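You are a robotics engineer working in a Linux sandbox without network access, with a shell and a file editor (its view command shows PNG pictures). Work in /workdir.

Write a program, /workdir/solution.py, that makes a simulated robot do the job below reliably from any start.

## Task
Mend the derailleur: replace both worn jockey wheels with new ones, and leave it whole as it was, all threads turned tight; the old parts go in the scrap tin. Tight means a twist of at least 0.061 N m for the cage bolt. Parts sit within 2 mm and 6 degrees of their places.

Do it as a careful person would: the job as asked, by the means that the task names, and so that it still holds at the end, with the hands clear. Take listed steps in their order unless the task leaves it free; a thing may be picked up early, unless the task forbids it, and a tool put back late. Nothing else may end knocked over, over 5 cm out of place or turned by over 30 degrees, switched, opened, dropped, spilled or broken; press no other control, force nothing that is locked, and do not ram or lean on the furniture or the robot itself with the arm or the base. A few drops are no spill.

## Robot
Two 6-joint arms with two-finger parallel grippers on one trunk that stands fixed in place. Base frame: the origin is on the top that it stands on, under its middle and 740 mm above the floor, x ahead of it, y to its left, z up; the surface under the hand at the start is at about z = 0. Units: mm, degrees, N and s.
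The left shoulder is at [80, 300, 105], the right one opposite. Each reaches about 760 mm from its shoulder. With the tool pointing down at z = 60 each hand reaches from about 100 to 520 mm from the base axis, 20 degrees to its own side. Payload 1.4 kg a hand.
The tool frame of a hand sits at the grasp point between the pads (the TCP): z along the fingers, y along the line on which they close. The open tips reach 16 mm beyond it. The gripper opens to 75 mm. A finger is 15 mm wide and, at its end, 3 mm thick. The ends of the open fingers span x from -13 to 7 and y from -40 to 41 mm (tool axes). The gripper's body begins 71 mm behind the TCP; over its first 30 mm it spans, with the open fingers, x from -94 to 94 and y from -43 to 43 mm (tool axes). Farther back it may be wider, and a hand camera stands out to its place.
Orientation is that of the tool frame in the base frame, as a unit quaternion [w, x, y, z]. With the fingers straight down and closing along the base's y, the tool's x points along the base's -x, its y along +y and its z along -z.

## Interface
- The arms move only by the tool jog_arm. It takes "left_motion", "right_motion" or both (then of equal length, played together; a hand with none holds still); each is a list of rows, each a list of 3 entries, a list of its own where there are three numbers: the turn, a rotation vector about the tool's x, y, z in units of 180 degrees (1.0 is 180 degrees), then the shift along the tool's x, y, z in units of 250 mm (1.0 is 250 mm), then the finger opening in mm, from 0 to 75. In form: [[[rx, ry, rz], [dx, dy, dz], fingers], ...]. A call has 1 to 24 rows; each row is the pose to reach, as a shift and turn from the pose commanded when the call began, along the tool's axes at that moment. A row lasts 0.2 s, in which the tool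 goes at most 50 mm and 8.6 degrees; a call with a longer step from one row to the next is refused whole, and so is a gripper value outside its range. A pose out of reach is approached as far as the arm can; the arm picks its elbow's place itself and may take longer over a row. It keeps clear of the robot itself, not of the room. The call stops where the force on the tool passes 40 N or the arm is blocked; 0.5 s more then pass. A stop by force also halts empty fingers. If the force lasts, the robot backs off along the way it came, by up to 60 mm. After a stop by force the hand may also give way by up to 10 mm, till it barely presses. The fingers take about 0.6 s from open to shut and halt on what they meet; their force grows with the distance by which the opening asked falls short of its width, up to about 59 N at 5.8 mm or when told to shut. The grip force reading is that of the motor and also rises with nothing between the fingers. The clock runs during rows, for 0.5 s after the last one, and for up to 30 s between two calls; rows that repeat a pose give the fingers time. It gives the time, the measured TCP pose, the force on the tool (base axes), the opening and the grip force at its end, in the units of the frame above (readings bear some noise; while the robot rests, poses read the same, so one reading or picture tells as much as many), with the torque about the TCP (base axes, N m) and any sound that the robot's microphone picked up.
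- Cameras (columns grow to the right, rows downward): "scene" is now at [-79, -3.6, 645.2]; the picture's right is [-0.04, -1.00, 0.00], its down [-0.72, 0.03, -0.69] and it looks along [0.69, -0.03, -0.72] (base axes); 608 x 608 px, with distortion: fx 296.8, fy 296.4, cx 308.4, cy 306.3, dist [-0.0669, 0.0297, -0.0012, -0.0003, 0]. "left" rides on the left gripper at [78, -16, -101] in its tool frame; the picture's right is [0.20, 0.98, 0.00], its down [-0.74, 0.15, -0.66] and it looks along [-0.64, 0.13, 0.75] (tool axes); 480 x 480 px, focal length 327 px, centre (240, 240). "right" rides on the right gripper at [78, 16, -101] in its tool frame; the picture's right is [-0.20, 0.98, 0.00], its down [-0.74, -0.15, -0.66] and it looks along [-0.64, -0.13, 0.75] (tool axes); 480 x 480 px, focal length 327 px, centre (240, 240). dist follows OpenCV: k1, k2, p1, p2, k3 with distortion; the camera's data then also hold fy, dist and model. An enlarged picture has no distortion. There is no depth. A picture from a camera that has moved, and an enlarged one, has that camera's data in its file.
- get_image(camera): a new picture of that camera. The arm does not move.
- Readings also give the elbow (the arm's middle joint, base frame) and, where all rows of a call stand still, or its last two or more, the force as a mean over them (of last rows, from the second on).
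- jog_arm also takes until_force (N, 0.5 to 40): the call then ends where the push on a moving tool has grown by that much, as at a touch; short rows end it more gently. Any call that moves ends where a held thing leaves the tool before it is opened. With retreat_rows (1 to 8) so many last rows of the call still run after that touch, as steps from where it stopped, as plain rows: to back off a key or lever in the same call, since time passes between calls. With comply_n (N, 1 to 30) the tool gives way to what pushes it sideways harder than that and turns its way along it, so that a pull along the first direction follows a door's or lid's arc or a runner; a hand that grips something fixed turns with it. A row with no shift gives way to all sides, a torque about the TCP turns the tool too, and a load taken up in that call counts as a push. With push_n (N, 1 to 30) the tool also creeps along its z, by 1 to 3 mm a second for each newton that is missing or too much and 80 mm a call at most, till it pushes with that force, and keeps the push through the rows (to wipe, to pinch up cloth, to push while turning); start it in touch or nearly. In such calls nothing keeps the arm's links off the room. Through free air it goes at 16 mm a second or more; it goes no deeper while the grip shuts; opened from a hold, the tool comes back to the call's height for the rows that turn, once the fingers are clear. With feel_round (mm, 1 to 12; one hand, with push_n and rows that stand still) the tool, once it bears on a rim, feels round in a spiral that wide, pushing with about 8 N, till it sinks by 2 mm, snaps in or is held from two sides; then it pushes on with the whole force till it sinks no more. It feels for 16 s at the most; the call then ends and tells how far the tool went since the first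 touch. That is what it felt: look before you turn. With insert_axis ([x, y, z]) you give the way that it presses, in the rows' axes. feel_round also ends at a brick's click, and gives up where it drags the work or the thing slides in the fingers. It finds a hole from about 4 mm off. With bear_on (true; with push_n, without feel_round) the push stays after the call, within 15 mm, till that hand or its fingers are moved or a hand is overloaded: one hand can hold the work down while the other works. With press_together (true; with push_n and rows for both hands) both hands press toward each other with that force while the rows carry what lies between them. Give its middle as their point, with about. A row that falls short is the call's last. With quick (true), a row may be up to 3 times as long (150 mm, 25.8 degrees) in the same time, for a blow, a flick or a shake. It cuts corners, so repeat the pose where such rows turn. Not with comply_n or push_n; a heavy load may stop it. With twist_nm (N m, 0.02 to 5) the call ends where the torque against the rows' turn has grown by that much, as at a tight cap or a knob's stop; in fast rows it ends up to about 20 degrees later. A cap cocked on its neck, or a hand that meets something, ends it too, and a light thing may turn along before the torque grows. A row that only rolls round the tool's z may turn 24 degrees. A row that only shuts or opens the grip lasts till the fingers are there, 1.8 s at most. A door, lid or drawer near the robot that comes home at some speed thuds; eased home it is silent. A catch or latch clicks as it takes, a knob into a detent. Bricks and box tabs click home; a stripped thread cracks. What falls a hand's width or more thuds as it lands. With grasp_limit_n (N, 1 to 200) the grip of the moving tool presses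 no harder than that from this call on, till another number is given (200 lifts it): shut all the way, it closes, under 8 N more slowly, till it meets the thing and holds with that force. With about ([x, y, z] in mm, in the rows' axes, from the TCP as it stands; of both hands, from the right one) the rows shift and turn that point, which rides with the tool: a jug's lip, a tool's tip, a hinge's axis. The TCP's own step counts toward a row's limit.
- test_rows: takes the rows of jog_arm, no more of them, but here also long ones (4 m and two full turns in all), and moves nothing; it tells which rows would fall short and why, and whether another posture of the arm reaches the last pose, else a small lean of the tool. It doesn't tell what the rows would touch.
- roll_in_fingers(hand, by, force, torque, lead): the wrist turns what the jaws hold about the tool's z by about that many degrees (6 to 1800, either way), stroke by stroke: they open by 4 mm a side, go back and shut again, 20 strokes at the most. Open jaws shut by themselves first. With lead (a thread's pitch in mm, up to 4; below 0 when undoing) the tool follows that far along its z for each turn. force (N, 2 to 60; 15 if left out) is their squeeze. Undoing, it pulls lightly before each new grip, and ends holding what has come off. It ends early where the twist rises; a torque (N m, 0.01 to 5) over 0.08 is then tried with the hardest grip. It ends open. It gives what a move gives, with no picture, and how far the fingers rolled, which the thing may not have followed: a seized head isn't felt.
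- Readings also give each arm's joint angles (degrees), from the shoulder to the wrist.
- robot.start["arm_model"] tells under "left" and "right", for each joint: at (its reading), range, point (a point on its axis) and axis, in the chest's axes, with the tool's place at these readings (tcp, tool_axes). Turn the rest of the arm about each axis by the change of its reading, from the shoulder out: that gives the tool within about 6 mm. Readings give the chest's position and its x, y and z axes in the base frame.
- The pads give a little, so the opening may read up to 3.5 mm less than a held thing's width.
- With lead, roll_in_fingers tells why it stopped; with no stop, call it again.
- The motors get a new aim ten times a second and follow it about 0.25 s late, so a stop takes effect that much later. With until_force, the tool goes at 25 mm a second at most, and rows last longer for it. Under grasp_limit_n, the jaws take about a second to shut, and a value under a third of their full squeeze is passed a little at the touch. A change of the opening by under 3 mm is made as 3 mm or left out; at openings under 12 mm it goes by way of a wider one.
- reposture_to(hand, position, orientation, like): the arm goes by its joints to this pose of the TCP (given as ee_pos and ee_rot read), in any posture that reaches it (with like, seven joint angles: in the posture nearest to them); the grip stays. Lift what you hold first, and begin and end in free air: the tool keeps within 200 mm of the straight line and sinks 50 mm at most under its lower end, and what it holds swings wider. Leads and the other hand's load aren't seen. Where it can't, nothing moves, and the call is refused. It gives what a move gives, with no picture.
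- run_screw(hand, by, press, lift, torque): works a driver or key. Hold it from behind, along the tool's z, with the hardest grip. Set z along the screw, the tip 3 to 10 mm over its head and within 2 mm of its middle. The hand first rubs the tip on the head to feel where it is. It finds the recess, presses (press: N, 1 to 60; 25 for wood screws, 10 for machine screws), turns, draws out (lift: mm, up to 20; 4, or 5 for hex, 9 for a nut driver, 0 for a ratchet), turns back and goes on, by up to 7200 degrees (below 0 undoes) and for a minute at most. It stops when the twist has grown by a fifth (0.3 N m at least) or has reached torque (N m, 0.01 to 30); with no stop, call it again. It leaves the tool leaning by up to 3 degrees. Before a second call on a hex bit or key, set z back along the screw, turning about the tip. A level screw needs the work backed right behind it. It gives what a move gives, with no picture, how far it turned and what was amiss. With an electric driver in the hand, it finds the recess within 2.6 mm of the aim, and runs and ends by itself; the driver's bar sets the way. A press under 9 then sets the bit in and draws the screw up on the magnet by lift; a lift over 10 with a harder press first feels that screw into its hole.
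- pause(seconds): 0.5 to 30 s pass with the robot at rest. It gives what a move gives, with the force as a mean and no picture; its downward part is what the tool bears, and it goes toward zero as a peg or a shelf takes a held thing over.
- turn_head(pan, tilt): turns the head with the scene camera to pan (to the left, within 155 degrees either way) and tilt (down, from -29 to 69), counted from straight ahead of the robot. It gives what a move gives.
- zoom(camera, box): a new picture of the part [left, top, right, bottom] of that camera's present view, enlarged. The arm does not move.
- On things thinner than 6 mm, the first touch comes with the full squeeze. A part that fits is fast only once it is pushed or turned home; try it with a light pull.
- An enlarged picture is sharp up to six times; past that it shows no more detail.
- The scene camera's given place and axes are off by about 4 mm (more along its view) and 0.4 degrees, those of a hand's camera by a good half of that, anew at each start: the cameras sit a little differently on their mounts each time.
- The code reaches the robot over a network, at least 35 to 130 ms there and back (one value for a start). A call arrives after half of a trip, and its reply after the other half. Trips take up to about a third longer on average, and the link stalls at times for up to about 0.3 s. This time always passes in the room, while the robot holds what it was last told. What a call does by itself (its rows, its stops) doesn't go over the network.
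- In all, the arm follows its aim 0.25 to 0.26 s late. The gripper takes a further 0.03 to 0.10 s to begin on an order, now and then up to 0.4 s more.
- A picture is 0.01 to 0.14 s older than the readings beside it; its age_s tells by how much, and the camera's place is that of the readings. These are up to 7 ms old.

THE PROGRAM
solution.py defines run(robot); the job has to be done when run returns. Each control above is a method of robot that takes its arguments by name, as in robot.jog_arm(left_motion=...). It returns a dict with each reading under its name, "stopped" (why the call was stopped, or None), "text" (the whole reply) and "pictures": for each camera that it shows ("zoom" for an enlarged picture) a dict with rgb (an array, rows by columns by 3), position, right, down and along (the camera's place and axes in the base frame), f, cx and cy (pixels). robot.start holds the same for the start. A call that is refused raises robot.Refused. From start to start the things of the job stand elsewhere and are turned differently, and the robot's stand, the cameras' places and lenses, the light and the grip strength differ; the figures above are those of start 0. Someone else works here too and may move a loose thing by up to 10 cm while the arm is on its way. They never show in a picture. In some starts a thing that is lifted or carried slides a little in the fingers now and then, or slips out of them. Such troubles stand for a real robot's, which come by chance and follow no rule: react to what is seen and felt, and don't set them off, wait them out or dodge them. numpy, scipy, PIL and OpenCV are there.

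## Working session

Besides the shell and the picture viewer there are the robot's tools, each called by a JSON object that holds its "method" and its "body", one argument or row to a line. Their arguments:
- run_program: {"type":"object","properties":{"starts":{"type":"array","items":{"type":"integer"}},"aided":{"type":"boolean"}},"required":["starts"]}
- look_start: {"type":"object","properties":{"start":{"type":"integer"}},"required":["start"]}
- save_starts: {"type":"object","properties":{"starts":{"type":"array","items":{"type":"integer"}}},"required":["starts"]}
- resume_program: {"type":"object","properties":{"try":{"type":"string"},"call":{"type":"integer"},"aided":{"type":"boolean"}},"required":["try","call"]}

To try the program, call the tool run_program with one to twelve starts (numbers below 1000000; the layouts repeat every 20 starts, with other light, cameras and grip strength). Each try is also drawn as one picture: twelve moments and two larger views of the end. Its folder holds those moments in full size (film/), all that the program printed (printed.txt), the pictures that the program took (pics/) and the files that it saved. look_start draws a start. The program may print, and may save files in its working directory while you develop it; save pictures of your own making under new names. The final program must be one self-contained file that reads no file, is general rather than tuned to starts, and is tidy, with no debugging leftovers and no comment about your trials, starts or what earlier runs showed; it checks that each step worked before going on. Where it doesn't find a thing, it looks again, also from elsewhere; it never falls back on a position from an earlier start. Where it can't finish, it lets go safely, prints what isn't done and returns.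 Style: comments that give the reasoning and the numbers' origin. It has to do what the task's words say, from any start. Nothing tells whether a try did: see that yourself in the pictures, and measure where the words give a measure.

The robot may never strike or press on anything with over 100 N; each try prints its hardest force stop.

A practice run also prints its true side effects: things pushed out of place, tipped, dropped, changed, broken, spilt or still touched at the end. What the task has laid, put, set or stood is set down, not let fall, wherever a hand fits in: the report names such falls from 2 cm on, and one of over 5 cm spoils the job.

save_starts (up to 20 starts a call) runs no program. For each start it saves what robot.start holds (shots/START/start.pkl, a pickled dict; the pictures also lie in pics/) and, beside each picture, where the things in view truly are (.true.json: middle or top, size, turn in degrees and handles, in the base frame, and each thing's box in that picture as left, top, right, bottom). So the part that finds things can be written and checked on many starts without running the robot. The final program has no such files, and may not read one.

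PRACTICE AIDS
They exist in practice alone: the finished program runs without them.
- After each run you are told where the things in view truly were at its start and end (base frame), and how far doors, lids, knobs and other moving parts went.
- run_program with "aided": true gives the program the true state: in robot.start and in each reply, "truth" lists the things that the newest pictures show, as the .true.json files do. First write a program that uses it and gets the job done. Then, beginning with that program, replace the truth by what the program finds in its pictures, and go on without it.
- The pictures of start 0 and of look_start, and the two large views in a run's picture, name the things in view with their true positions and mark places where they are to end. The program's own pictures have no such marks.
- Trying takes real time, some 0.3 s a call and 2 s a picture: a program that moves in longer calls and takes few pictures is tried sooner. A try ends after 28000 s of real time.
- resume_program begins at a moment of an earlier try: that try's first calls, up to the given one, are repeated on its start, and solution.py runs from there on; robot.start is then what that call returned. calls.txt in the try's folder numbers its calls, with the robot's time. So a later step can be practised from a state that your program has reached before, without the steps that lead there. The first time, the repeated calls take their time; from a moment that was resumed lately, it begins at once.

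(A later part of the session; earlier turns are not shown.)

```bash
cd /workdir/dev; cat build.sh full.py devhooks.py; cat p7_job.py
```

```text
#!/bin/bash
cd /workdir/dev; cat p1_geo.py p2_model.py p3_vis.py p4_hand.py p5_bench.py p6_job.py p7_job.py devhooks.py "$@" > ../solution.py; python3 -m py_compile ../solution.py
def run(robot):
    robot = Counted(robot)
    try: Job(robot).do()
    finally: save()

# ---- development hooks ----
import pickle, time as _time
np.set_printoptions(precision=2, suppress=True, linewidth=200)
LOOKS = []
VERBOSE = 0
def say(*a):
    with open('dev.txt', 'a') as f: print(*a, file=f)
def draw(view, fits, name):
    im = cv2.resize(view.rgb, None, fx=2, fy=2, interpolation=cv2.INTER_CUBIC)
    for fit in fits:
        if hasattr(fit, 'pixels'):
            for u, g in zip(fit.pixels, fit.agree):
                cv2.circle(im, tuple(int(v) for v in np.round((u * 2 + .5) * 16)), 22, (0, 255, 0) if g else (255, 0, 255), -1, cv2.LINE_AA, 4)
    cv2.imwrite(name, im[..., ::-1], [cv2.IMWRITE_JPEG_QUALITY, 90])
def note_look(hand, view, fit, guess, chi):
    n = len(LOOKS); tip = hand.mount.inverse()(vec(0, 0, TIP_Z))
    LOOKS.append(dict(rgb=cv2.imencode('.jpg', view.rgb, [cv2.IMWRITE_JPEG_QUALITY, 97])[1], side=hand.side, f=view.f, centre=view.centre, p=view.camera.p, R=view.camera.R, mp=hand.mount.p, mR=hand.mount.R, width=hand.width, q=hand.q, t=hand.reply['time'], info=fit.information, n=fit.agreeing, share=fit.share, heading=hand.heading.copy(), bp=hand.bench.board.p, bR=hand.bench.board.R))
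    if VERBOSE > 0 or chi < 0 or chi > 20: say('  look', n, hand.side, 't', hand.reply['time'], 'fit', fit.agreeing, round(fit.share, 2), 'tip', fit.pose(tip), 'surprise', fit.pose(tip) - guess(tip), 'yaw %.1f tilt %.1f' % (hand.pose.yaw, hand.pose.tilt), 'chi %.0f' % chi)
    if chi < 0 or chi > 20: draw(view, [fit], 'look%03d.jpg' % n)
def note_settle(hand, miss, change, urge):
    if VERBOSE > 1: say('    settle', -miss, 'change', change, 'urge', urge.max())
def show(hand, tag=''):
    r = hand.reply
    say(tag, hand.side[0], 't', r['time'], 'tip', hand.pose(vec(0, 0, TIP_Z)), 'yaw %.1f tilt %.1f' % (hand.pose.yaw, hand.pose.tilt), 'w', hand.width, 'grip', r[hand.side + '_gripper_force'], 'F', hand.force, 'T', r[hand.side + '_wrist_torque'], r['stopped'] or '', extra(r))
def extra(r):
    return ' | '.join(l for l in r['text'].split('\n') if not l.startswith(('left_', 'right_', 'time', 'chest', 'head', 'left joints', 'right joints')))
def truth(robot, *names, cam='scene', box=None):
    r = robot.get_image(camera=cam) if box is None else robot.zoom(camera=cam, box=box)
    for o in r.get('truth', []):
        if 'centre' in o and any(n in o['name'] for n in names): say('   truth', o['name'], o['centre'], o['yaw'], o['tilt'])
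SENDS = []
def note_send(hand, batch, options, reply):
    CALLS[1] = reply['time']; q0 = hand.q.copy(); c0 = hand.command_q(); cs = []; c = c0
    for b in batch: c = hand.joints_at(b, c); cs.append(c)
    hand.read(reply)
    SENDS.append(dict(side=hand.side, q0=q0, c0=c0, cs=np.array(cs), q1=hand.q.copy(), t=reply['time'], opt=options, w=hand.width, F=hand.force, T=reply[hand.side + '_wrist_torque'], stopped=reply['stopped']))
def save():
    pickle.dump(SENDS, open('sends.pkl', 'wb'))
    pickle.dump(LOOKS, open('looks.pkl', 'wb'))

CALLS = [0, 0]
class Counted:
    def __init__(self, robot): self._r = robot; self.start = robot.start; self.Refused = robot.Refused
    def __getattr__(self, name):
        f = getattr(self._r, name)
        def g(**k):
            r = f(**k); CALLS[0] += 1
            if 'truth' in r: self.truth = r['truth']
            return r
        return g
def checkpoint(name, robot, obj):
    class P(pickle.Pickler):
        def persistent_id(self, o):
            if o is robot: return 'robot'
            if isinstance(o, type) and globals().get(o.__name__) is o and o.__module__ == Pose.__module__: return o.__name__
            for k in ('NEW', 'WORN', 'PLATE', 'BOLT'):
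                if o is globals()[k]: return k
    with open('ck_%s.pkl' % name, 'wb') as f: P(f).dump((CALLS[0], obj))
    say('CHECKPOINT', name, 'call', CALLS[0])
def restore(path, robot):
    class U(pickle.Unpickler):
        def persistent_load(self, i): return robot if i == 'robot' else globals()[i]
    CALLS[0], obj = U(open(path, 'rb')).load()
    return obj
FITS = []
def note_fit(name, view, fit, guess=None):
    n = len(FITS)
    FITS.append(dict(name=name, rgb=cv2.imencode('.jpg', view.rgb, [cv2.IMWRITE_JPEG_QUALITY, 97])[1], f=view.f, centre=view.centre, cp=view.camera.p, cR=view.camera.R, hidden=np.packbits(view.hidden), ratio=view.mat_ratio, p=fit.pose.p, R=fit.pose.R, gp=guess and guess.p, gR=guess and guess.R))
    d = guess.step_to(fit.pose) if guess else np.zeros(6)
    say('  fit', n, name, fit.agreeing, round(fit.share, 2), fit.pose.p, 'yaw %.1f tilt %.1f' % (fit.pose.yaw, fit.pose.tilt), 'moved', d[:3], np.degrees(d[3:]))
    draw(view, [fit], 'fit%03d.jpg' % n)
def check(job, hand, part):
    r = job.robot.get_image(camera=hand.side); b = job.bench.board.p
    key = {id(NEW): 'red', id(WORN): 'worn', id(PLATE): 'plate', id(BOLT): 'bolt'}[id(part.kind)]
    say('DONE', part.name, part.pose.p, 't', hand.reply['time'], 'calls', CALLS[0], [(o['centre'], o['yaw'], o['tilt']) for o in r.get('truth', []) if 'centre' in o and key in o['name']])
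_save0 = save
def save():
    _save0(); pickle.dump(FITS, open('fits.pkl', 'wb'))

def snapshot(job):
    r = job.robot.zoom(camera='scene', box=[150, 200, 470, 520])
    say('   snapshot', [(o['name'], o.get('centre'), o.get('yaw'), o.get('tilt')) for o in r.get('truth', [])])
    if job.working: job.robot.get_image(camera=job.working.side)


# ----------------------------------------------------------------------------------------------
# The job.  The bolts need so little twist that the fingers turn them by their heads.
# ----------------------------------------------------------------------------------------------
LEAD = 0.8 / 360  # an M5 thread's rise in mm for each degree
THREAD = 2165.0   # degrees from tight to free: 4.8 mm of thread are in the post
TIGHT = 0.061     # N m, from the task


class Job(Handling):
    def __init__(self, robot):
        super().__init__(robot)
        self.out = [0.0, 0.0]  # degrees by which each bolt is undone

    def prepare(self):
        for hand in self.hands:
            fit = find_mount(self.robot.start["pictures"][hand.side], hand.side, self.robot.start[hand.side + "_width"])
            say("mount", hand.side, fit.agreeing, round(fit.share, 2), fit.pose.p - hand.mount.p)  # DEV
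            hand.mount = fit.pose
        self.bench.survey()
        for hand in self.hands:
            self.park(hand)
        self.find_tin()
        for hand in reversed(self.hands):
            self.use(hand)

    def make_room(self):
        """Where the tin leaves no room for a finger beside the bolts' holder, it is pushed a little way off."""
        tin = self.bench.tin
        hole = min(tin.inverse()(np.c_[HOLES, (0, 0)])[:, :2], key=lambda hole: (np.abs(hole) - TIN_HALF).max())
        gap, axis = max((abs(hole[axis]) - TIN_HALF[axis], axis) for axis in (0, 1))
        if gap < 15:  # an open finger reaches 13 mm from the bolt
            outward = tin.R[:, axis] * np.sign(hole[axis])
            start = vec(*(tin.p + (TIN_HALF[axis] + 14) * outward)[:2], HOLDER_TOP + 3.5)
            square = tin.yaw + 90 * (1 - axis)  # the shut fingers push with the back of one of them
            hand, yaw = min(((hand, hand.bearing(start) + wrap(square - hand.bearing(start), 180)) for hand in self.hands),
                            key=lambda way: way[0].strain(way[0].at(start, way[1])))
            self.use(hand)
            self.hover(hand, start, yaw, 0)
            hand.move(hand.at(start, yaw), 30)
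            hand.settle(hand.at(start, yaw), 2, (-1, 1))
            hand.move(hand.at(start - (10 + 21 - gap) * outward, yaw), 15)  # 10 mm till it touches
            self.find_tin()

    # -- the bolts ------------------------------------------------------------------------------
    def sweep(self, hand, place):
        """The widest range of headings, up to half a turn, over which a hand stands upright on a place."""
        yaws, best, run = hand.bearing(np.r_[place, 0]) + np.arange(-110, 111, 10), [0], []
        for yaw in yaws:
            run = run + [yaw] if hand.strain(tips_at(place, PLATE_Z + 8, yaw)) < 2.5 else []
            best = max(best, run, key=len)
        middle, half = (best[0] + best[-1]) / 2, min(90.0, max(0.0, (best[-1] - best[0]) / 2 - 5))
        return middle - half, middle + half

    def bolt_hand(self, index):
        """The hand that turns a bolt in the fewest strokes, of those that reach its hole in the holder,
        and the two headings of its strokes."""
        ways, bolt = [], self.bench.bolts[index]
        for hand in [hand for hand in self.hands if hand.load is bolt] or self.hands:
            low, high = self.sweep(hand, self.bench.posts[index])
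            cost = self.approach(hand, bolt, self.holder_seats(bolt)[0].pose, 10)[0]
            ways.append((cost - (high - low) / 40 + 0.5 * (hand is not self.working), hand, low, high))
        say("bolt hand", [(w[1].side, np.array([w[0], *w[2:]])) for w in ways])  # DEV
        return min(ways, key=lambda way: way[0])[1:]

    def see_hole(self, hand, index, least=0.4):
        """Where one of the plate's holes seems to be, if the plate lies on the posts as it should."""
        guess, hole = level(self.bench.plate.pose.p, PLATE_Z, self.bench.plate.pose.yaw), vec(0, 72 * index - 36, 0)
        view = hand.zoom(guess(hole), 20)
        fit = find_part(view, PLATE.shape, guess, spread_of((2, 2, 0.01), 0.01), self.bench.hulls(self.bench.parts[2:]), wide=5)
        note_fit("hole %d" % index, view, fit, guess)  # DEV
        if fit.share < least:
            raise Trouble("the cage plate is not on its posts")
        return fit.pose(hole)

    def tips_on(self, out):
        """The fingertips' height on a bolt that is so many degrees out: on its head, clear of the plate."""
        return PLATE_Z + 2.0 + 0.75 * LEAD * np.clip(out, 0, THREAD)

    def turn_bolt(self, index, degrees, **limit):
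        """Turns a bolt out (or, below 0, in) stroke by stroke, and lets go.  Tells whether a limit on the twist ended it."""
        hand, low, high = self.bolt_hand(index)
        bolt, way, count = self.bench.bolts[index], np.sign(degrees), int(np.ceil(abs(degrees) / (high - low)))
        first = low if way > 0 else high
        last = first + degrees / count
        self.use(hand)
        if hand.load is None:
            self.hover(hand, vec(*self.bench.posts[index], PLATE_Z + 15), first, BOLT.opening)
            self.bench.posts[index] = self.see_hole(hand, index)[:2]
            hand.move(tips_at(self.bench.posts[index], self.tips_on(self.out[index]), first), 30)
        for stroke in range(1, count + 1):
            place = self.bench.posts[index]
            if hand.load is None:
                hand.settle(tips_at(place, self.tips_on(self.out[index]), first), 1.5, (-0.9, 0.9), 8)
            hand.load, begin = None, hand.pose.yaw
            press = 1.0 if way < 0 and self.out[index] > THREAD / 2 else 0.0  # mm, so that the thread catches
            ended = hand.swing(place, self.tips_on(self.out[index] + last - first) - press, last, 0,
                               grasp_limit_n=FULL_GRIP, **limit)
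            show(hand, "stroke %d %d" % (index, self.out[index]))  # DEV
            if abs(hand.width - BOLT.width) > 2.5:
                raise Trouble("the %s is not between the fingers" % bolt.name)
            self.out[index] += wrap(hand.pose.yaw - begin - 90 * way) + 90 * way
            bolt.pose = level(place, BOLT_Z + LEAD * np.clip(self.out[index], 0, THREAD))
            if ended or stroke == count:
                hand.fingers(BOLT.opening)
                hand.move(hand.pose.shifted(z=12), 40)
                return ended
            hand.swing(place, self.tips_on(self.out[index]), first, BOLT.opening)
            if stroke % 4 == 1 and hand.look():
                with suppress(Trouble):  # the derailleur gives way a little in its cradle
                    self.bench.posts[index] = self.see_hole(hand, index)[:2]

    def undo(self, index, out):
        """Turns a bolt till it is about so many degrees out."""
        if self.out[index] < out - 20:
            self.turn_bolt(index, out - self.out[index])

    def lifts_free(self, hand, index):
        """Lifts a held bolt out of its hole.  A plate that came along by 5 mm would seem to lie 3.5 mm aside."""
        hand.look()
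        start, before = hand.pose, self.see_hole(hand, index, 0)
        for rise in (5, 13):
            stopped = hand.move(start.shifted(z=rise), 15)
            hand.look()
            moved = norm(self.see_hole(hand, index, 0) - before)
            say("lift test %.1f, rose %.1f" % (moved, hand.pose.p[2] - start.p[2]))  # DEV
            if stopped or moved > 2:
                return False
        return hand.pose.p[2] > start.p[2] + 7

    def unscrew(self, index):
        """Undoes a bolt and stands it in the holder.  A free bolt is easily upset, so its thread is to end
        in the middle of a stroke after which the fingers keep hold of it."""
        bolt, (hand, low, high) = self.bench.bolts[index], self.bolt_hand(index)
        if bolt.pose.p[2] >= BOLT_Z and hand.load is None:
            self.use(hand)
            self.undo(index, THREAD - (high - low) / 2)
            self.grasp(hand, bolt, low)
            hand.swing(self.bench.posts[index], hand.pose(vec(0, 0, TIP_Z))[2], high, 0)
            show(hand, "last stroke %d %d" % (index, self.out[index]))  # DEV
            self.out[index] += high - low
            start = hand.pose
            if not self.lifts_free(hand, index):
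                raise self.put_back(hand, start)
        self.move_part(bolt, self.holder_seats(bolt))

    def start_bolt(self, index):
        """Sets a bolt into its hole and gives it half of its turns, which leave the plate free to shift."""
        bolt, (hand, low, high) = self.bench.bolts[index], self.bolt_hand(index)
        if bolt.pose.p[2] < BOLT_Z or hand.load:
            self.use(hand)
            if hand.load is None:
                self.take(hand, bolt, self.approach(hand, bolt, bolt.pose)[1])
                self.see_load(hand)
            self.hover(hand, vec(*self.bench.posts[index], PLATE_Z + 16), high)
            self.bench.posts[index] = self.see_hole(hand, index)[:2]
            mouth = BOLT_Z + LEAD * THREAD
            self.insert(hand, Seat(level(self.bench.posts[index], mouth), PLATE_Z - mouth), high)
            self.out[index], bolt.pose = THREAD, level(self.bench.posts[index], mouth)
        if self.out[index] > THREAD / 2 + 20:
            self.turn_bolt(index, THREAD / 2 - self.out[index])

    def tighten(self, index):
        """Runs a bolt in till the twist rises, nips it up with twice the twist that is asked for, and then
        checks that it stands up to a third more than that.  The fingers slip before it can be stripped."""
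        bolt = self.bench.bolts[index]
        self.start_bolt(index)
        if not self.turn_bolt(index, -1.5 * THREAD, twist_nm=1.3 * TIGHT):
            self.out[index], bolt.pose = THREAD, level(bolt.pose.p, BOLT_Z + LEAD * THREAD)
            self.unscrew(index)
            raise Trouble("the thread of the %s did not catch" % bolt.name)
        say("tight at", self.out[index])  # DEV
        self.out[index] = 0.0
        self.turn_bolt(index, -120, twist_nm=2 * TIGHT)
        if not self.turn_bolt(index, -120, twist_nm=1.3 * TIGHT):
            raise Trouble("the %s is not tight" % bolt.name)
        check(self, self.working, bolt)  # DEV

    # -- the plate and the wheels ---------------------------------------------------------------
    def plate_off(self):
        self.carry(self.bench.plate, lambda: [Seat(level(RAILS, RAIL_TOP + 3))])

    def scrap(self, index):
        wheel, other = self.bench.worn[index], self.bench.worn[1 - index]

        def seats():
            places = [self.bench.tin(vec(x, 0, TIN_FLOOR + 4)) for x in (-26, 26)]
            return [Seat(Pose(place)) for place in places if norm(place - other.pose.p) > 30]

        if wheel.pose.p[2] > WHEEL_Z - 2:
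            wheel.pose = level(self.bench.posts[index], WHEEL_Z)
        self.carry(wheel, seats)

    def fit_wheel(self, index):
        self.carry(self.bench.new[index], lambda: [Seat(level(self.bench.posts[index], WHEEL_Z), 10)], [index])

    def plate_on(self):
        """Sets the plate on the posts.  An end that stands on its post instead of round it is 2 mm high,
        and so seems to lie in different places from two sides."""
        def seats():
            a, b = self.bench.posts
            return [Seat(level((a + b) / 2, PLATE_Z, np.degrees(np.arctan2(a[0] - b[0], b[1] - a[1]))), 2.0)]

        plate = self.bench.plate
        self.carry(plate, seats, [0, 1])
        hand, places, slants = self.working, [], []
        for yaw in self.sweep(hand, plate.pose.p[:2]):
            self.hover(hand, plate.pose.p + up(18), yaw, 75)
            places.append(np.array([self.see_hole(hand, index) for index in (0, 1)]))
            sights = (hand.pose @ hand.mount).p - places[-1]
            slants.append(sights / sights[:, 2:])
        apart = slants[0] - slants[1]
        heights = ((places[1] - places[0]) * apart).sum(1) / (apart ** 2).sum(1)
        say("plate heights", heights, places[0][:, :2].ravel(), places[1][:, :2].ravel(), np.ravel(self.bench.posts))  # DEV
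        if heights.max() > 1.1:
            plate.pose = plate.pose.shifted(z=heights.mean())
            self.plate_off()
            raise Trouble("the cage plate did not sit on its posts")

    def steps(self):
        """The first bolt stays half in while the other is worked, so that the plate is always held."""
        return [("finding the board", self.prepare),
                ("making room at the holder", self.make_room),
                ("easing the right cage bolt", self.undo, 0, THREAD / 2),
                ("taking out the left cage bolt", self.unscrew, 1),
                ("taking out the right cage bolt", self.unscrew, 0),
                ("taking off the cage plate", self.plate_off),
                ("scrapping the right worn wheel", self.scrap, 0),
                ("scrapping the left worn wheel", self.scrap, 1),
                ("fitting the right new wheel", self.fit_wheel, 0),
                ("fitting the left new wheel", self.fit_wheel, 1),
                ("putting the cage plate back", self.plate_on),
                ("starting the right cage bolt", self.start_bolt, 0),
                ("starting the left cage bolt", self.start_bolt, 1),
                ("tightening the left cage bolt", self.tighten, 1),
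                ("tightening the right cage bolt", self.tighten, 0)]

    def recover(self, trouble):
        """Gets the working hand clear, and finds a lost part again."""
        hand = self.working
        if hand:
            if hand.load is None:
                hand.fingers(min(75, hand.width + 12))
            hand.move(hand.pose.shifted(z=max(0.0, CLEAR_Z - hand.place[2])), 40)
        if isinstance(trouble, Lost):
            snapshot(self)  # DEV
            raise trouble  # DEV

    def attempt(self, step, *arguments):
        for _ in range(4):
            try:
                return step(*arguments)
            except (Trouble, self.robot.Refused) as trouble:
                say("TROUBLE", trouble, CALLS)  # DEV
                last = trouble
                self.recover(trouble)
        raise last

    def do(self, first=0):
        steps = self.steps()
        for number, (name, *step) in enumerate(steps):
            if number < first:  # DEV
                continue  # DEV
            say("STEP", number, name, CALLS)  # DEV
            checkpoint("%d" % number, self.robot, self)  # DEV
            try:
                self.attempt(*step)
            except (Trouble, self.robot.Refused) as trouble:
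                print("Stopped: %s.  Not done: %s." % (trouble, "; ".join(name for name, *_ in steps[number:])))
                break
        else:
            print("Both jockey wheels are replaced and both bolts are tight.")
        for last_step in (self.lay_aside, self.withdraw):
            try:
                self.attempt(last_step)
            except (Trouble, self.robot.Refused) as trouble:
                print("Not cleared away: %s." % trouble)
```

```bash
cd /workdir/dev; ./build.sh full.py; cat p4_hand.py
```

```text
# ----------------------------------------------------------------------------------------------
# Moving.
# ----------------------------------------------------------------------------------------------
class Trouble(Exception):
    """A step that could not be done."""


class Lost(Trouble):
    """A part is not where it should be."""

    def __init__(self, part, how):
        super().__init__("the %s %s" % (part.name, how))
        self.part = part


CLEAR_Z = 76.0  # over the loosened bolts, which at 68 mm are the highest things but the driver


def camera_of(picture):
    axes = np.array([picture["right"], picture["down"], picture["along"]]).T
    return Pose(picture["position"], turn(turn_of(axes)))


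def tips_at(place, z, yaw):
    """The tool's pose with the fingertips over a place, at a height, pointing straight down."""
    return Pose((place[0], place[1], z + TIP_Z), pointing_down(yaw))


class Hand:
    """One arm, steered by where its camera shows it to be rather than by where it reads."""

    # Degrees by which friction holds each sliding joint behind its command; refined as it moves.
    TRAIL = vec(0.4, 0.55, 0.44, 0.36, 0.26, 0.36)
    # Degrees by which each joint's true angle wanders about its reading from one look to the next.
    WANDER = vec(0.09, 0.05, 0.05, 0.05, 0.05, 0.06)

    def __init__(self, robot, side, bench):
        self.robot, self.side, self.bench = robot, side, bench
        self.arm = Arm(robot.start, side)
        self.mount = nominal_mount(side)
        self.q, self.heading = self.arm.at.copy(), np.zeros(6)
        self.read(robot.start)
        self.opening, self.mat_ratio = 75.0, None
        self.load, self.grip = None, None  # the part in the fingers, and its pose in the tool frame
        # The commanded pose is never read out; it is followed by adding up the rows, from the
        # first reading on.  doubt is its variance in each joint.
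        self.command, self.doubt, self.trail = self.reading, np.full(6, 0.15 ** 2), self.TRAIL
        # Kalman state: true minus read joint angles (degrees), the error of the board's pose as
        # this arm's foot has it, and the error of the tool's pose on the wrist.
        self.state = np.zeros(18)
        self.spread = block_diag(np.diag(vec(2, 2, 3, 4, 2, 3) ** 2), np.eye(6), spread_of(0.4, 0.2))
        self.seen_at = None

    # -- where the hand is ----------------------------------------------------------------------
    def forget_board(self):
        """The board's pose is new from the head's camera, and only as good as that."""
        self.state[6:12], self.spread[6:12], self.spread[:, 6:12], self.seen_at = 0, 0, 0, None
        self.spread[6:12, 6:12] = spread_of((10, 10, 1.5), 0.8)

    def read(self, reply):
        w, x, y, z = reply[self.side + "_ee_rot"]
        self.q = np.array(reply[self.side + "_joint angles"])[Arm.JOINTS]
        self.take_reading(Pose(reply[self.side + "_ee_pos"], Rotation.from_quat([x, y, z, w]).as_matrix()))
        self.width = reply[self.side + "_width"]
        self.force = np.array(reply[self.side + "_contact_force"])  # DEV
        self.reply = reply  # DEV

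    def take_reading(self, pose):
        """The pose reads finer than the joint angles do, so they are worked back from it."""
        self.reading = pose
        self.q = self.joints_at(pose, self.q)

    def joints_at(self, pose, seed):
        q = self.arm.inverse(pose, seed)
        return seed if q is None else q

    def command_q(self):
        return self.joints_at(self.command, self.q)

    def pose_at(self, q, state):
        board, wrist = self.bench.board.stepped(state[6:12]), Pose().stepped(state[12:])
        return board.inverse() @ self.arm.forward(q + state[:6])[0] @ wrist

    @property
    def pose(self):
        """The tool's true pose in the board frame."""
        return self.pose_at(self.q, self.state)

    @property
    def point(self):
        """The point that is steered, in the tool frame: the load's origin, else between the fingertips."""
        return self.grip.p if self.load else vec(0, 0, TIP_Z)

    @property
    def place(self):
        return self.pose(self.point)

    def at(self, place, yaw):
        """The tool's pose that has the steered point at a place, and the load level."""
        axes = pointing_down(yaw)
        if self.load:
            axes = turn(np.cross(axes @ self.grip.R[:, 2], (0, 0, 1))) @ axes
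        return Pose(place - axes @ self.point, axes)

    def margins(self, q):
        """Degrees left to the end of each joint's range, which binds its reading and its true angle alike."""
        return np.minimum(self.arm.margins(q), self.arm.margins(q + self.state[:6]) - 0.7)

    def joints_for(self, pose, seed=None):
        """The readings at which the tool truly has a pose; None where the arm cannot take it.

        Far out and high up the wrist's pitch runs out.  The tool then leans about the steered point.
        """
        board, wrist = self.bench.board.stepped(self.state[6:12]), Pose().stepped(self.state[12:])
        goal, seed = board @ pose @ wrist.inverse(), (self.q if seed is None else seed) + self.state[:6]
        outward = -about_z(self.arm.bearing(goal.p)) @ self.arm.axes[PITCH]

        def leaning(degrees):
            axes = turn(np.radians(degrees) * outward) @ goal.R
            q = self.arm.inverse(Pose(goal(self.point) - axes @ self.point, axes), seed)
            q = None if q is None else q - self.state[:6]
            return q if q is not None and self.margins(q)[PITCH] > 1.3 else None  # room for lead and nudges

        q, least, most = leaning(0), 0.0, 24.0
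        if q is None:
            q = leaning(most)
            while q is not None and most - least > 0.1:
                halfway = leaning((least + most) / 2)
                q, least, most = (q, (least + most) / 2, most) if halfway is None else (halfway, least, (least + most) / 2)
        return q if q is not None and self.margins(q).min() > 0.7 else None

    def strain(self, pose):
        """How ill a pose suits the arm, in degrees by which the tool must lean there; 90 out of reach.
        An elbow bent by less than 55 degrees cannot be nudged finely, so that counts too."""
        q = self.joints_for(pose, self.arm.aimed_at(self.bench.board @ pose))
        if q is None:
            return 90.0
        return np.degrees(norm(pose.step_to(self.pose_at(q, self.state))[3:])) + 0.15 * max(0.0, 55 - q[ELBOW])

    def picture(self, box_=None):
        if box_ is None:
            picture = self.robot.get_image(camera=self.side)["pictures"][self.side]
        else:
            picture = self.robot.zoom(camera=self.side, box=box_)["pictures"]["zoom"]
        # The arm creeps on after a call; the picture's data hold the newest reading.
        self.take_reading(camera_of(picture) @ nominal_mount(self.side).inverse())
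        return picture

    def view_of(self, picture):
        view = View(picture, self.pose @ self.mount, self.mat_ratio)
        view.hide_fingers(self.pose, self.width)
        return view

    def zoom(self, point, half=20.0):
        """An enlarged view of what lies within half mm of a point."""
        local = (self.pose @ self.mount).inverse()(point)
        reach = float(np.clip(half * HAND_F / local[2], 40, 240))  # six times is as sharp as it gets
        u, v = np.clip(240 + HAND_F * local[:2] / local[2], reach, 480 - reach)
        return self.view_of(self.picture([round(edge) for edge in (u - reach, v - reach, u + reach, v + reach)]))

    def look(self):
        """Takes a picture, finds the hand's pose over the board in it and learns from that."""
        view = self.view_of(self.picture())
        moved = np.abs(self.q - self.seen_at).max() if self.seen_at is not None else 0.0
        self.spread[:6, :6] += np.diag((self.WANDER + 0.001 * min(moved, 60)) ** 2)  # it sags otherwise elsewhere
        guess = view.camera
        slopes = np.array([guess.step_to(self.pose_at(self.q, self.state + 1e-4 * unit) @ self.mount) / 1e-4
                           for unit in np.eye(len(self.state))]).T
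        spread = slopes @ self.spread @ slopes.T
        solids, others = self.bench.landmarks()
        for lost in ([True] if self.seen_at is None else [False, True]):
            view.camera = guess
            fit = find_camera(view, solids, others, spread * (4 if lost else 1), lost)
            change = guess.step_to(fit.pose)
            # A fit more than about seven spreads from the guess has caught on the wrong edges.
            if (fit.agreeing >= (60 if lost else 25) and fit.share > 0.55
                    and change @ np.linalg.solve(spread, change) < (200 if lost else 50)):
                self.state += self.spread @ slopes.T @ np.linalg.solve(spread, change)
                self.spread = np.linalg.inv(np.linalg.inv(self.spread) + slopes.T @ fit.information @ slopes)
                self.seen_at, self.mat_ratio = self.q.copy(), view.mat_ratio
                note_look(self, view, fit, guess, change @ np.linalg.solve(spread, change))  # DEV
                return view
        note_look(self, view, fit, guess, -change @ np.linalg.solve(spread, change))  # DEV
        return None

    # -- moving it ------------------------------------------------------------------------------
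    def send(self, commands, opening=None, **options):
        """Plays commanded poses as rows; the reason for a stop, if there was one."""
        self.opening = self.opening if opening is None else float(opening)
        for first in range(0, len(commands), 24):
            batch, back = commands[first:first + 24], self.command.inverse()
            rows = [[list(turn_of(row.R) / np.pi), list(row.p / 250), self.opening] for row in (back @ c for c in batch)]
            reply = self.robot.jog_arm(**{self.side + "_motion": rows}, **options)
            note_send(self, batch, options, reply)  # DEV
            self.read(reply)
            self.command = batch[-1]
            stopped = reply["stopped"] or ("out of reach" if "out of reach" in reply["text"] else None)
            if stopped:
                self.forget_command()
            if self.load and self.width < self.load.kind.width / 2:
                raise self.loses("slipped out of the fingers")
            if stopped:
                return stopped
        return None

    def loses(self, how):
        part, self.load = self.load, None
        part.pose = self.pose @ self.grip
        return Lost(part, how)

    def forget_command(self):
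        """After a stop the command lies somewhere near where the arm rests."""
        self.command, self.doubt = self.reading, np.full(6, 1.0)

    def drive(self, goals, opening=None, urge=0.0, rest=True, **options):
        """Takes the joints through goals, one to a row, each joint led by its friction.

        With rest, the lead is taken back at the end: a joint that is left at the brink of sliding
        creeps on at every jolt.  Before quick rows the fingers get a row of their own.
        """
        q, lead, quick = self.q, self.command_q() - self.q, options.get("quick")
        commands = [self.command] if quick else []
        for goal in goals:
            going = np.abs(goal - q) > 0.03  # a joint with next to nothing to do keeps its command
            self.heading = np.where(going, np.sign(goal - q), self.heading)
            lead = np.where(going, (self.trail + urge) * self.heading, lead)
            q = np.where(going, goal, q)
            commands.append(self.arm.forward(q + lead)[0])
        commands += [commands[-1], commands[-1], self.arm.forward(q)[0]] if rest else [commands[-1]]
        rows = []
        for last, command in zip([self.command] + commands, commands):
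            step = last.step_to(command)
            parts = int(max(norm(step[:3]) / 48, np.degrees(norm(step[3:])) / 8.4) / (3 if quick else 1)) + 1  # a row's limits
            rows += [last.stepped(step * (k + 1) / parts) for k in range(parts)]
        return self.send(rows, opening, **options)

    def follow(self, poses, opening=None, **manner):
        """Takes the tool through true poses, one to a row."""
        goals = [self.q]
        for pose in poses:
            goals.append(self.joints_for(pose, goals[-1]))
            if goals[-1] is None:
                raise Trouble("the %s hand cannot reach %s" % (self.side, np.round(pose.p)))
        return self.drive(goals[1:], opening, **manner)

    def line(self, goal, speed=150.0):
        """Poses on the straight way to a goal, at a speed in mm/s; a row lasts 0.2 s."""
        start = self.pose
        step = start.step_to(goal)
        count = int(max(norm(step[:3]) / (0.2 * speed), np.degrees(norm(step[3:])) / 7)) + 1
        return [start.stepped(step * (k + 1) / count) for k in range(count)]

    def glide(self, poses, opening=None):
        """A move through free air; how far the joints fall short tells of their command and friction."""
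        before, start = self.q, ([self.pose] + poses)[-2]
        step = start.step_to(poses[-1])
        if norm(step[:3]) > 3:  # the soft arm overshoots unless it is eased to its stop
            poses = poses[:-1] + [start.stepped(step * share) for share in (0.6, 0.9, 1.0)]
        stopped = self.follow(poses, opening)
        if not stopped:
            scatter = self.doubt + 0.2 ** 2  # a joint that slides lands some 0.2 degrees at random
            slid = np.abs(self.q - before) > 0.5
            short = slid * np.clip(self.joints_for(poses[-1]) - self.q, -3 * scatter ** 0.5, 3 * scatter ** 0.5)
            gain = slid * self.doubt / scatter
            self.command = self.arm.forward(self.command_q() - gain * short)[0]
            self.doubt = (1 - gain) * self.doubt + 0.02 ** 2
            self.trail = np.clip(self.trail + 0.1 * (1 - gain) * short * self.heading, 0.5 * self.TRAIL, 2.5 * self.TRAIL)
        return stopped

    def move(self, goal, speed=150.0, opening=None):
        return self.glide(self.line(goal, speed), opening)

    def levers(self):
        """How far the steered point goes for a degree of each joint."""
        return np.array([self.pose_at(self.q + 0.01 * unit, self.state)(self.point) - self.place for unit in np.eye(6)]).T / 0.01

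    def settle(self, goal, across, heights, turned=3.0, tries=5):
        """Nudges the hand till the steered point stands within heights over its goal, and within across
        of the line on which dip would take it there; turned is the heading's tolerance.

        Joints stick and jump, so each way is left to one joint: the height to the shoulder, and the two
        level ways to the wrist, whose levers are the shortest.  A joint that stuck is urged on harder.
        """
        urge = np.zeros(6)
        for _ in range(tries):
            levers, miss, change = self.levers(), goal(self.point) - self.place, np.zeros(6)
            change[[SHOULDER, PITCH, SWING]] = np.linalg.solve(levers[:, [SHOULDER, PITCH, SWING]], miss)
            change[SHOULDER] += np.mean(heights) / levers[2, SHOULDER]
            change[ROLL] = wrap(goal.yaw - self.pose.yaw) * np.sign(self.arm.axes[ROLL, 2])
            off = np.abs(change) * np.linalg.norm(levers, axis=0)
            aside = norm(off[[PITCH, SWING]]) > across
            change *= [0, not heights[0] < -miss[2] < heights[1], 0, aside and off[PITCH] > across / 2,
                       aside and off[SWING] > across / 2, abs(change[ROLL]) > turned]
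            note_settle(self, miss, change, urge)  # DEV
            if not change.any():
                return True
            before, whole = self.q, self.joints_for(goal.shifted(z=np.mean(heights)))
            if whole is None or np.abs(whole - before - change)[:ROLL].max() > 1.2 or self.margins(before + change).min() < 0.6:
                self.move(goal.shifted(z=np.mean(heights)), 30)
            else:
                self.drive([before + change], urge=urge)
            urge = np.where(np.abs(self.q - before) < 0.4 * np.abs(change), urge + 0.08, 0.0)
        return False

    def dip(self, z, rest=False):
        """Takes the steered point to a height by the shoulder alone, at 10 mm/s.  The fingertips are
        about level with the shoulder, so they go nearly straight up and down."""
        change = np.eye(6)[SHOULDER] * (z - self.place[2]) / self.levers()[2, SHOULDER]
        count = int(abs(z - self.place[2]) / 2) + 1
        return self.drive([self.q + change * (k + 1) / count for k in range(count)], rest=rest)

    def fingers(self, opening, **options):
        return self.send([self.command] * 2, opening, **options)

    def swing(self, place, z, yaw, opening, **options):
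        """Sets the fingers, then turns the upright tool about a place to a heading while its tips go to a height.
        Tells whether it was ended by a limit on the twist.

        The TCP is 44 mm off the last joint's axis, so the whole arm takes part and has to be eased.
        """
        bearing, tips = self.bearing(np.r_[place, 0]), self.pose(vec(0, 0, TIP_Z))
        heights, yaws = (tips[2], z), (bearing + wrap(self.pose.yaw - bearing), bearing + wrap(yaw - bearing))
        shares = (1 - np.cos(np.linspace(0, np.pi, int(abs(yaws[1] - yaws[0]) / 16) + 3)[1:])) / 2
        poses = [tips_at(place, np.interp(share, (0, 1), heights), np.interp(share, (0, 1), yaws)) for share in shares]
        stopped = self.follow(poses, opening, rest=opening > 0, quick=True, **options)
        if stopped and "torque" not in stopped:
            raise Trouble("the %s hand was stopped in a stroke (%s)" % (self.side, stopped))
        return bool(stopped)

    def route(self, corners, goal, turning):
        """Poses along level stretches through corners to a goal; turning is the part of the way, as
        two shares of it, over which the wrist's roll changes."""
        start = self.pose
        corners = np.array([start.p, *corners, goal.p])
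        lengths = np.r_[0, np.cumsum(np.linalg.norm(np.diff(corners, axis=0), axis=1) + 1e-6)]
        # The roll is counted from the arm's bearing, so it never goes the way round past its stop.
        first, last = (wrap(pose.yaw - self.bearing(pose.p)) for pose in (start, goal))
        poses, count = [], int(max(lengths[-1] / 22, abs(last - first) / 6 / (turning[1] - turning[0]))) + 1
        for share in np.arange(1, count + 1) / count:
            place = vec(*[np.interp(share * lengths[-1], lengths, column) for column in corners.T])
            yaw = self.bearing(place) + np.interp(share, turning, (first, last))
            poses.append(Pose(place, about_z(yaw - goal.yaw) @ goal.R))
        return poses

    def bearing(self, place):
        return self.arm.bearing(self.bench.board(place)) - self.bench.board.yaw

    def way_to(self, goal, opening):
        """The plainest way over the board that keeps 20 mm from the tall things, or else the least crowded."""
        (x0, y0, z0), (x1, y1, z1), outline = self.pose.p, goal.p, hand_outline(opening)
        ways = [[], [(x0, y1)], [(x1, y0)], [(-70, y0), (-70, y1)]]
        ways += [[(x0, y0 + aside), (-70, y0 + aside), (-70, y1)] for aside in (-30, 30)]
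        ways += [[(-70, y0), (-70, y1 + aside), (x1, y1 + aside)] for aside in (-30, 30)]
        best = (np.inf, None)
        for way in ways:
            for turning in ((0, 1), (0, 0.4), (0.6, 1)):
                poses = self.route([(*corner, max(z0, z1)) for corner in way], goal, turning)
                rooms = np.array([room_between(pose(outline), self.bench.tall()) for pose in poses])
                crowding = (np.maximum(0, 20 - rooms) ** 2).sum()
                if crowding == 0:
                    return poses
                best = min(best, (crowding + len(poses), poses), key=lambda pair: pair[0])
        return best[1]

    def travel(self, goal, opening=None):
        """Up over all that lies on the board, across and round the driver, and down to a goal."""
        here = self.pose
        height = CLEAR_Z + max(TIP_Z, self.point[2] + (4 if self.load and self.load.kind is not BOLT else 0))
        if norm(here.p[:2] - goal.p[:2]) < 8 and abs(wrap(here.yaw - goal.yaw)) < 10:
            stopped = self.move(goal, 60, opening)
        else:
            stopped = here.p[2] < height - 3 and self.move(here.shifted(z=height - here.p[2]), 80)
            above = goal.shifted(z=max(0.0, height - goal.p[2]))
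            stopped = stopped or self.glide(self.way_to(above, max(self.width, opening or 0)), opening)
            if not stopped and above.p[2] > goal.p[2]:
                stopped = self.move(goal, 70)
        if stopped or norm(self.place - goal(self.point)) > 12:
            raise Trouble("the %s hand was held up on its way (%s)" % (self.side, stopped or "it fell short"))
```

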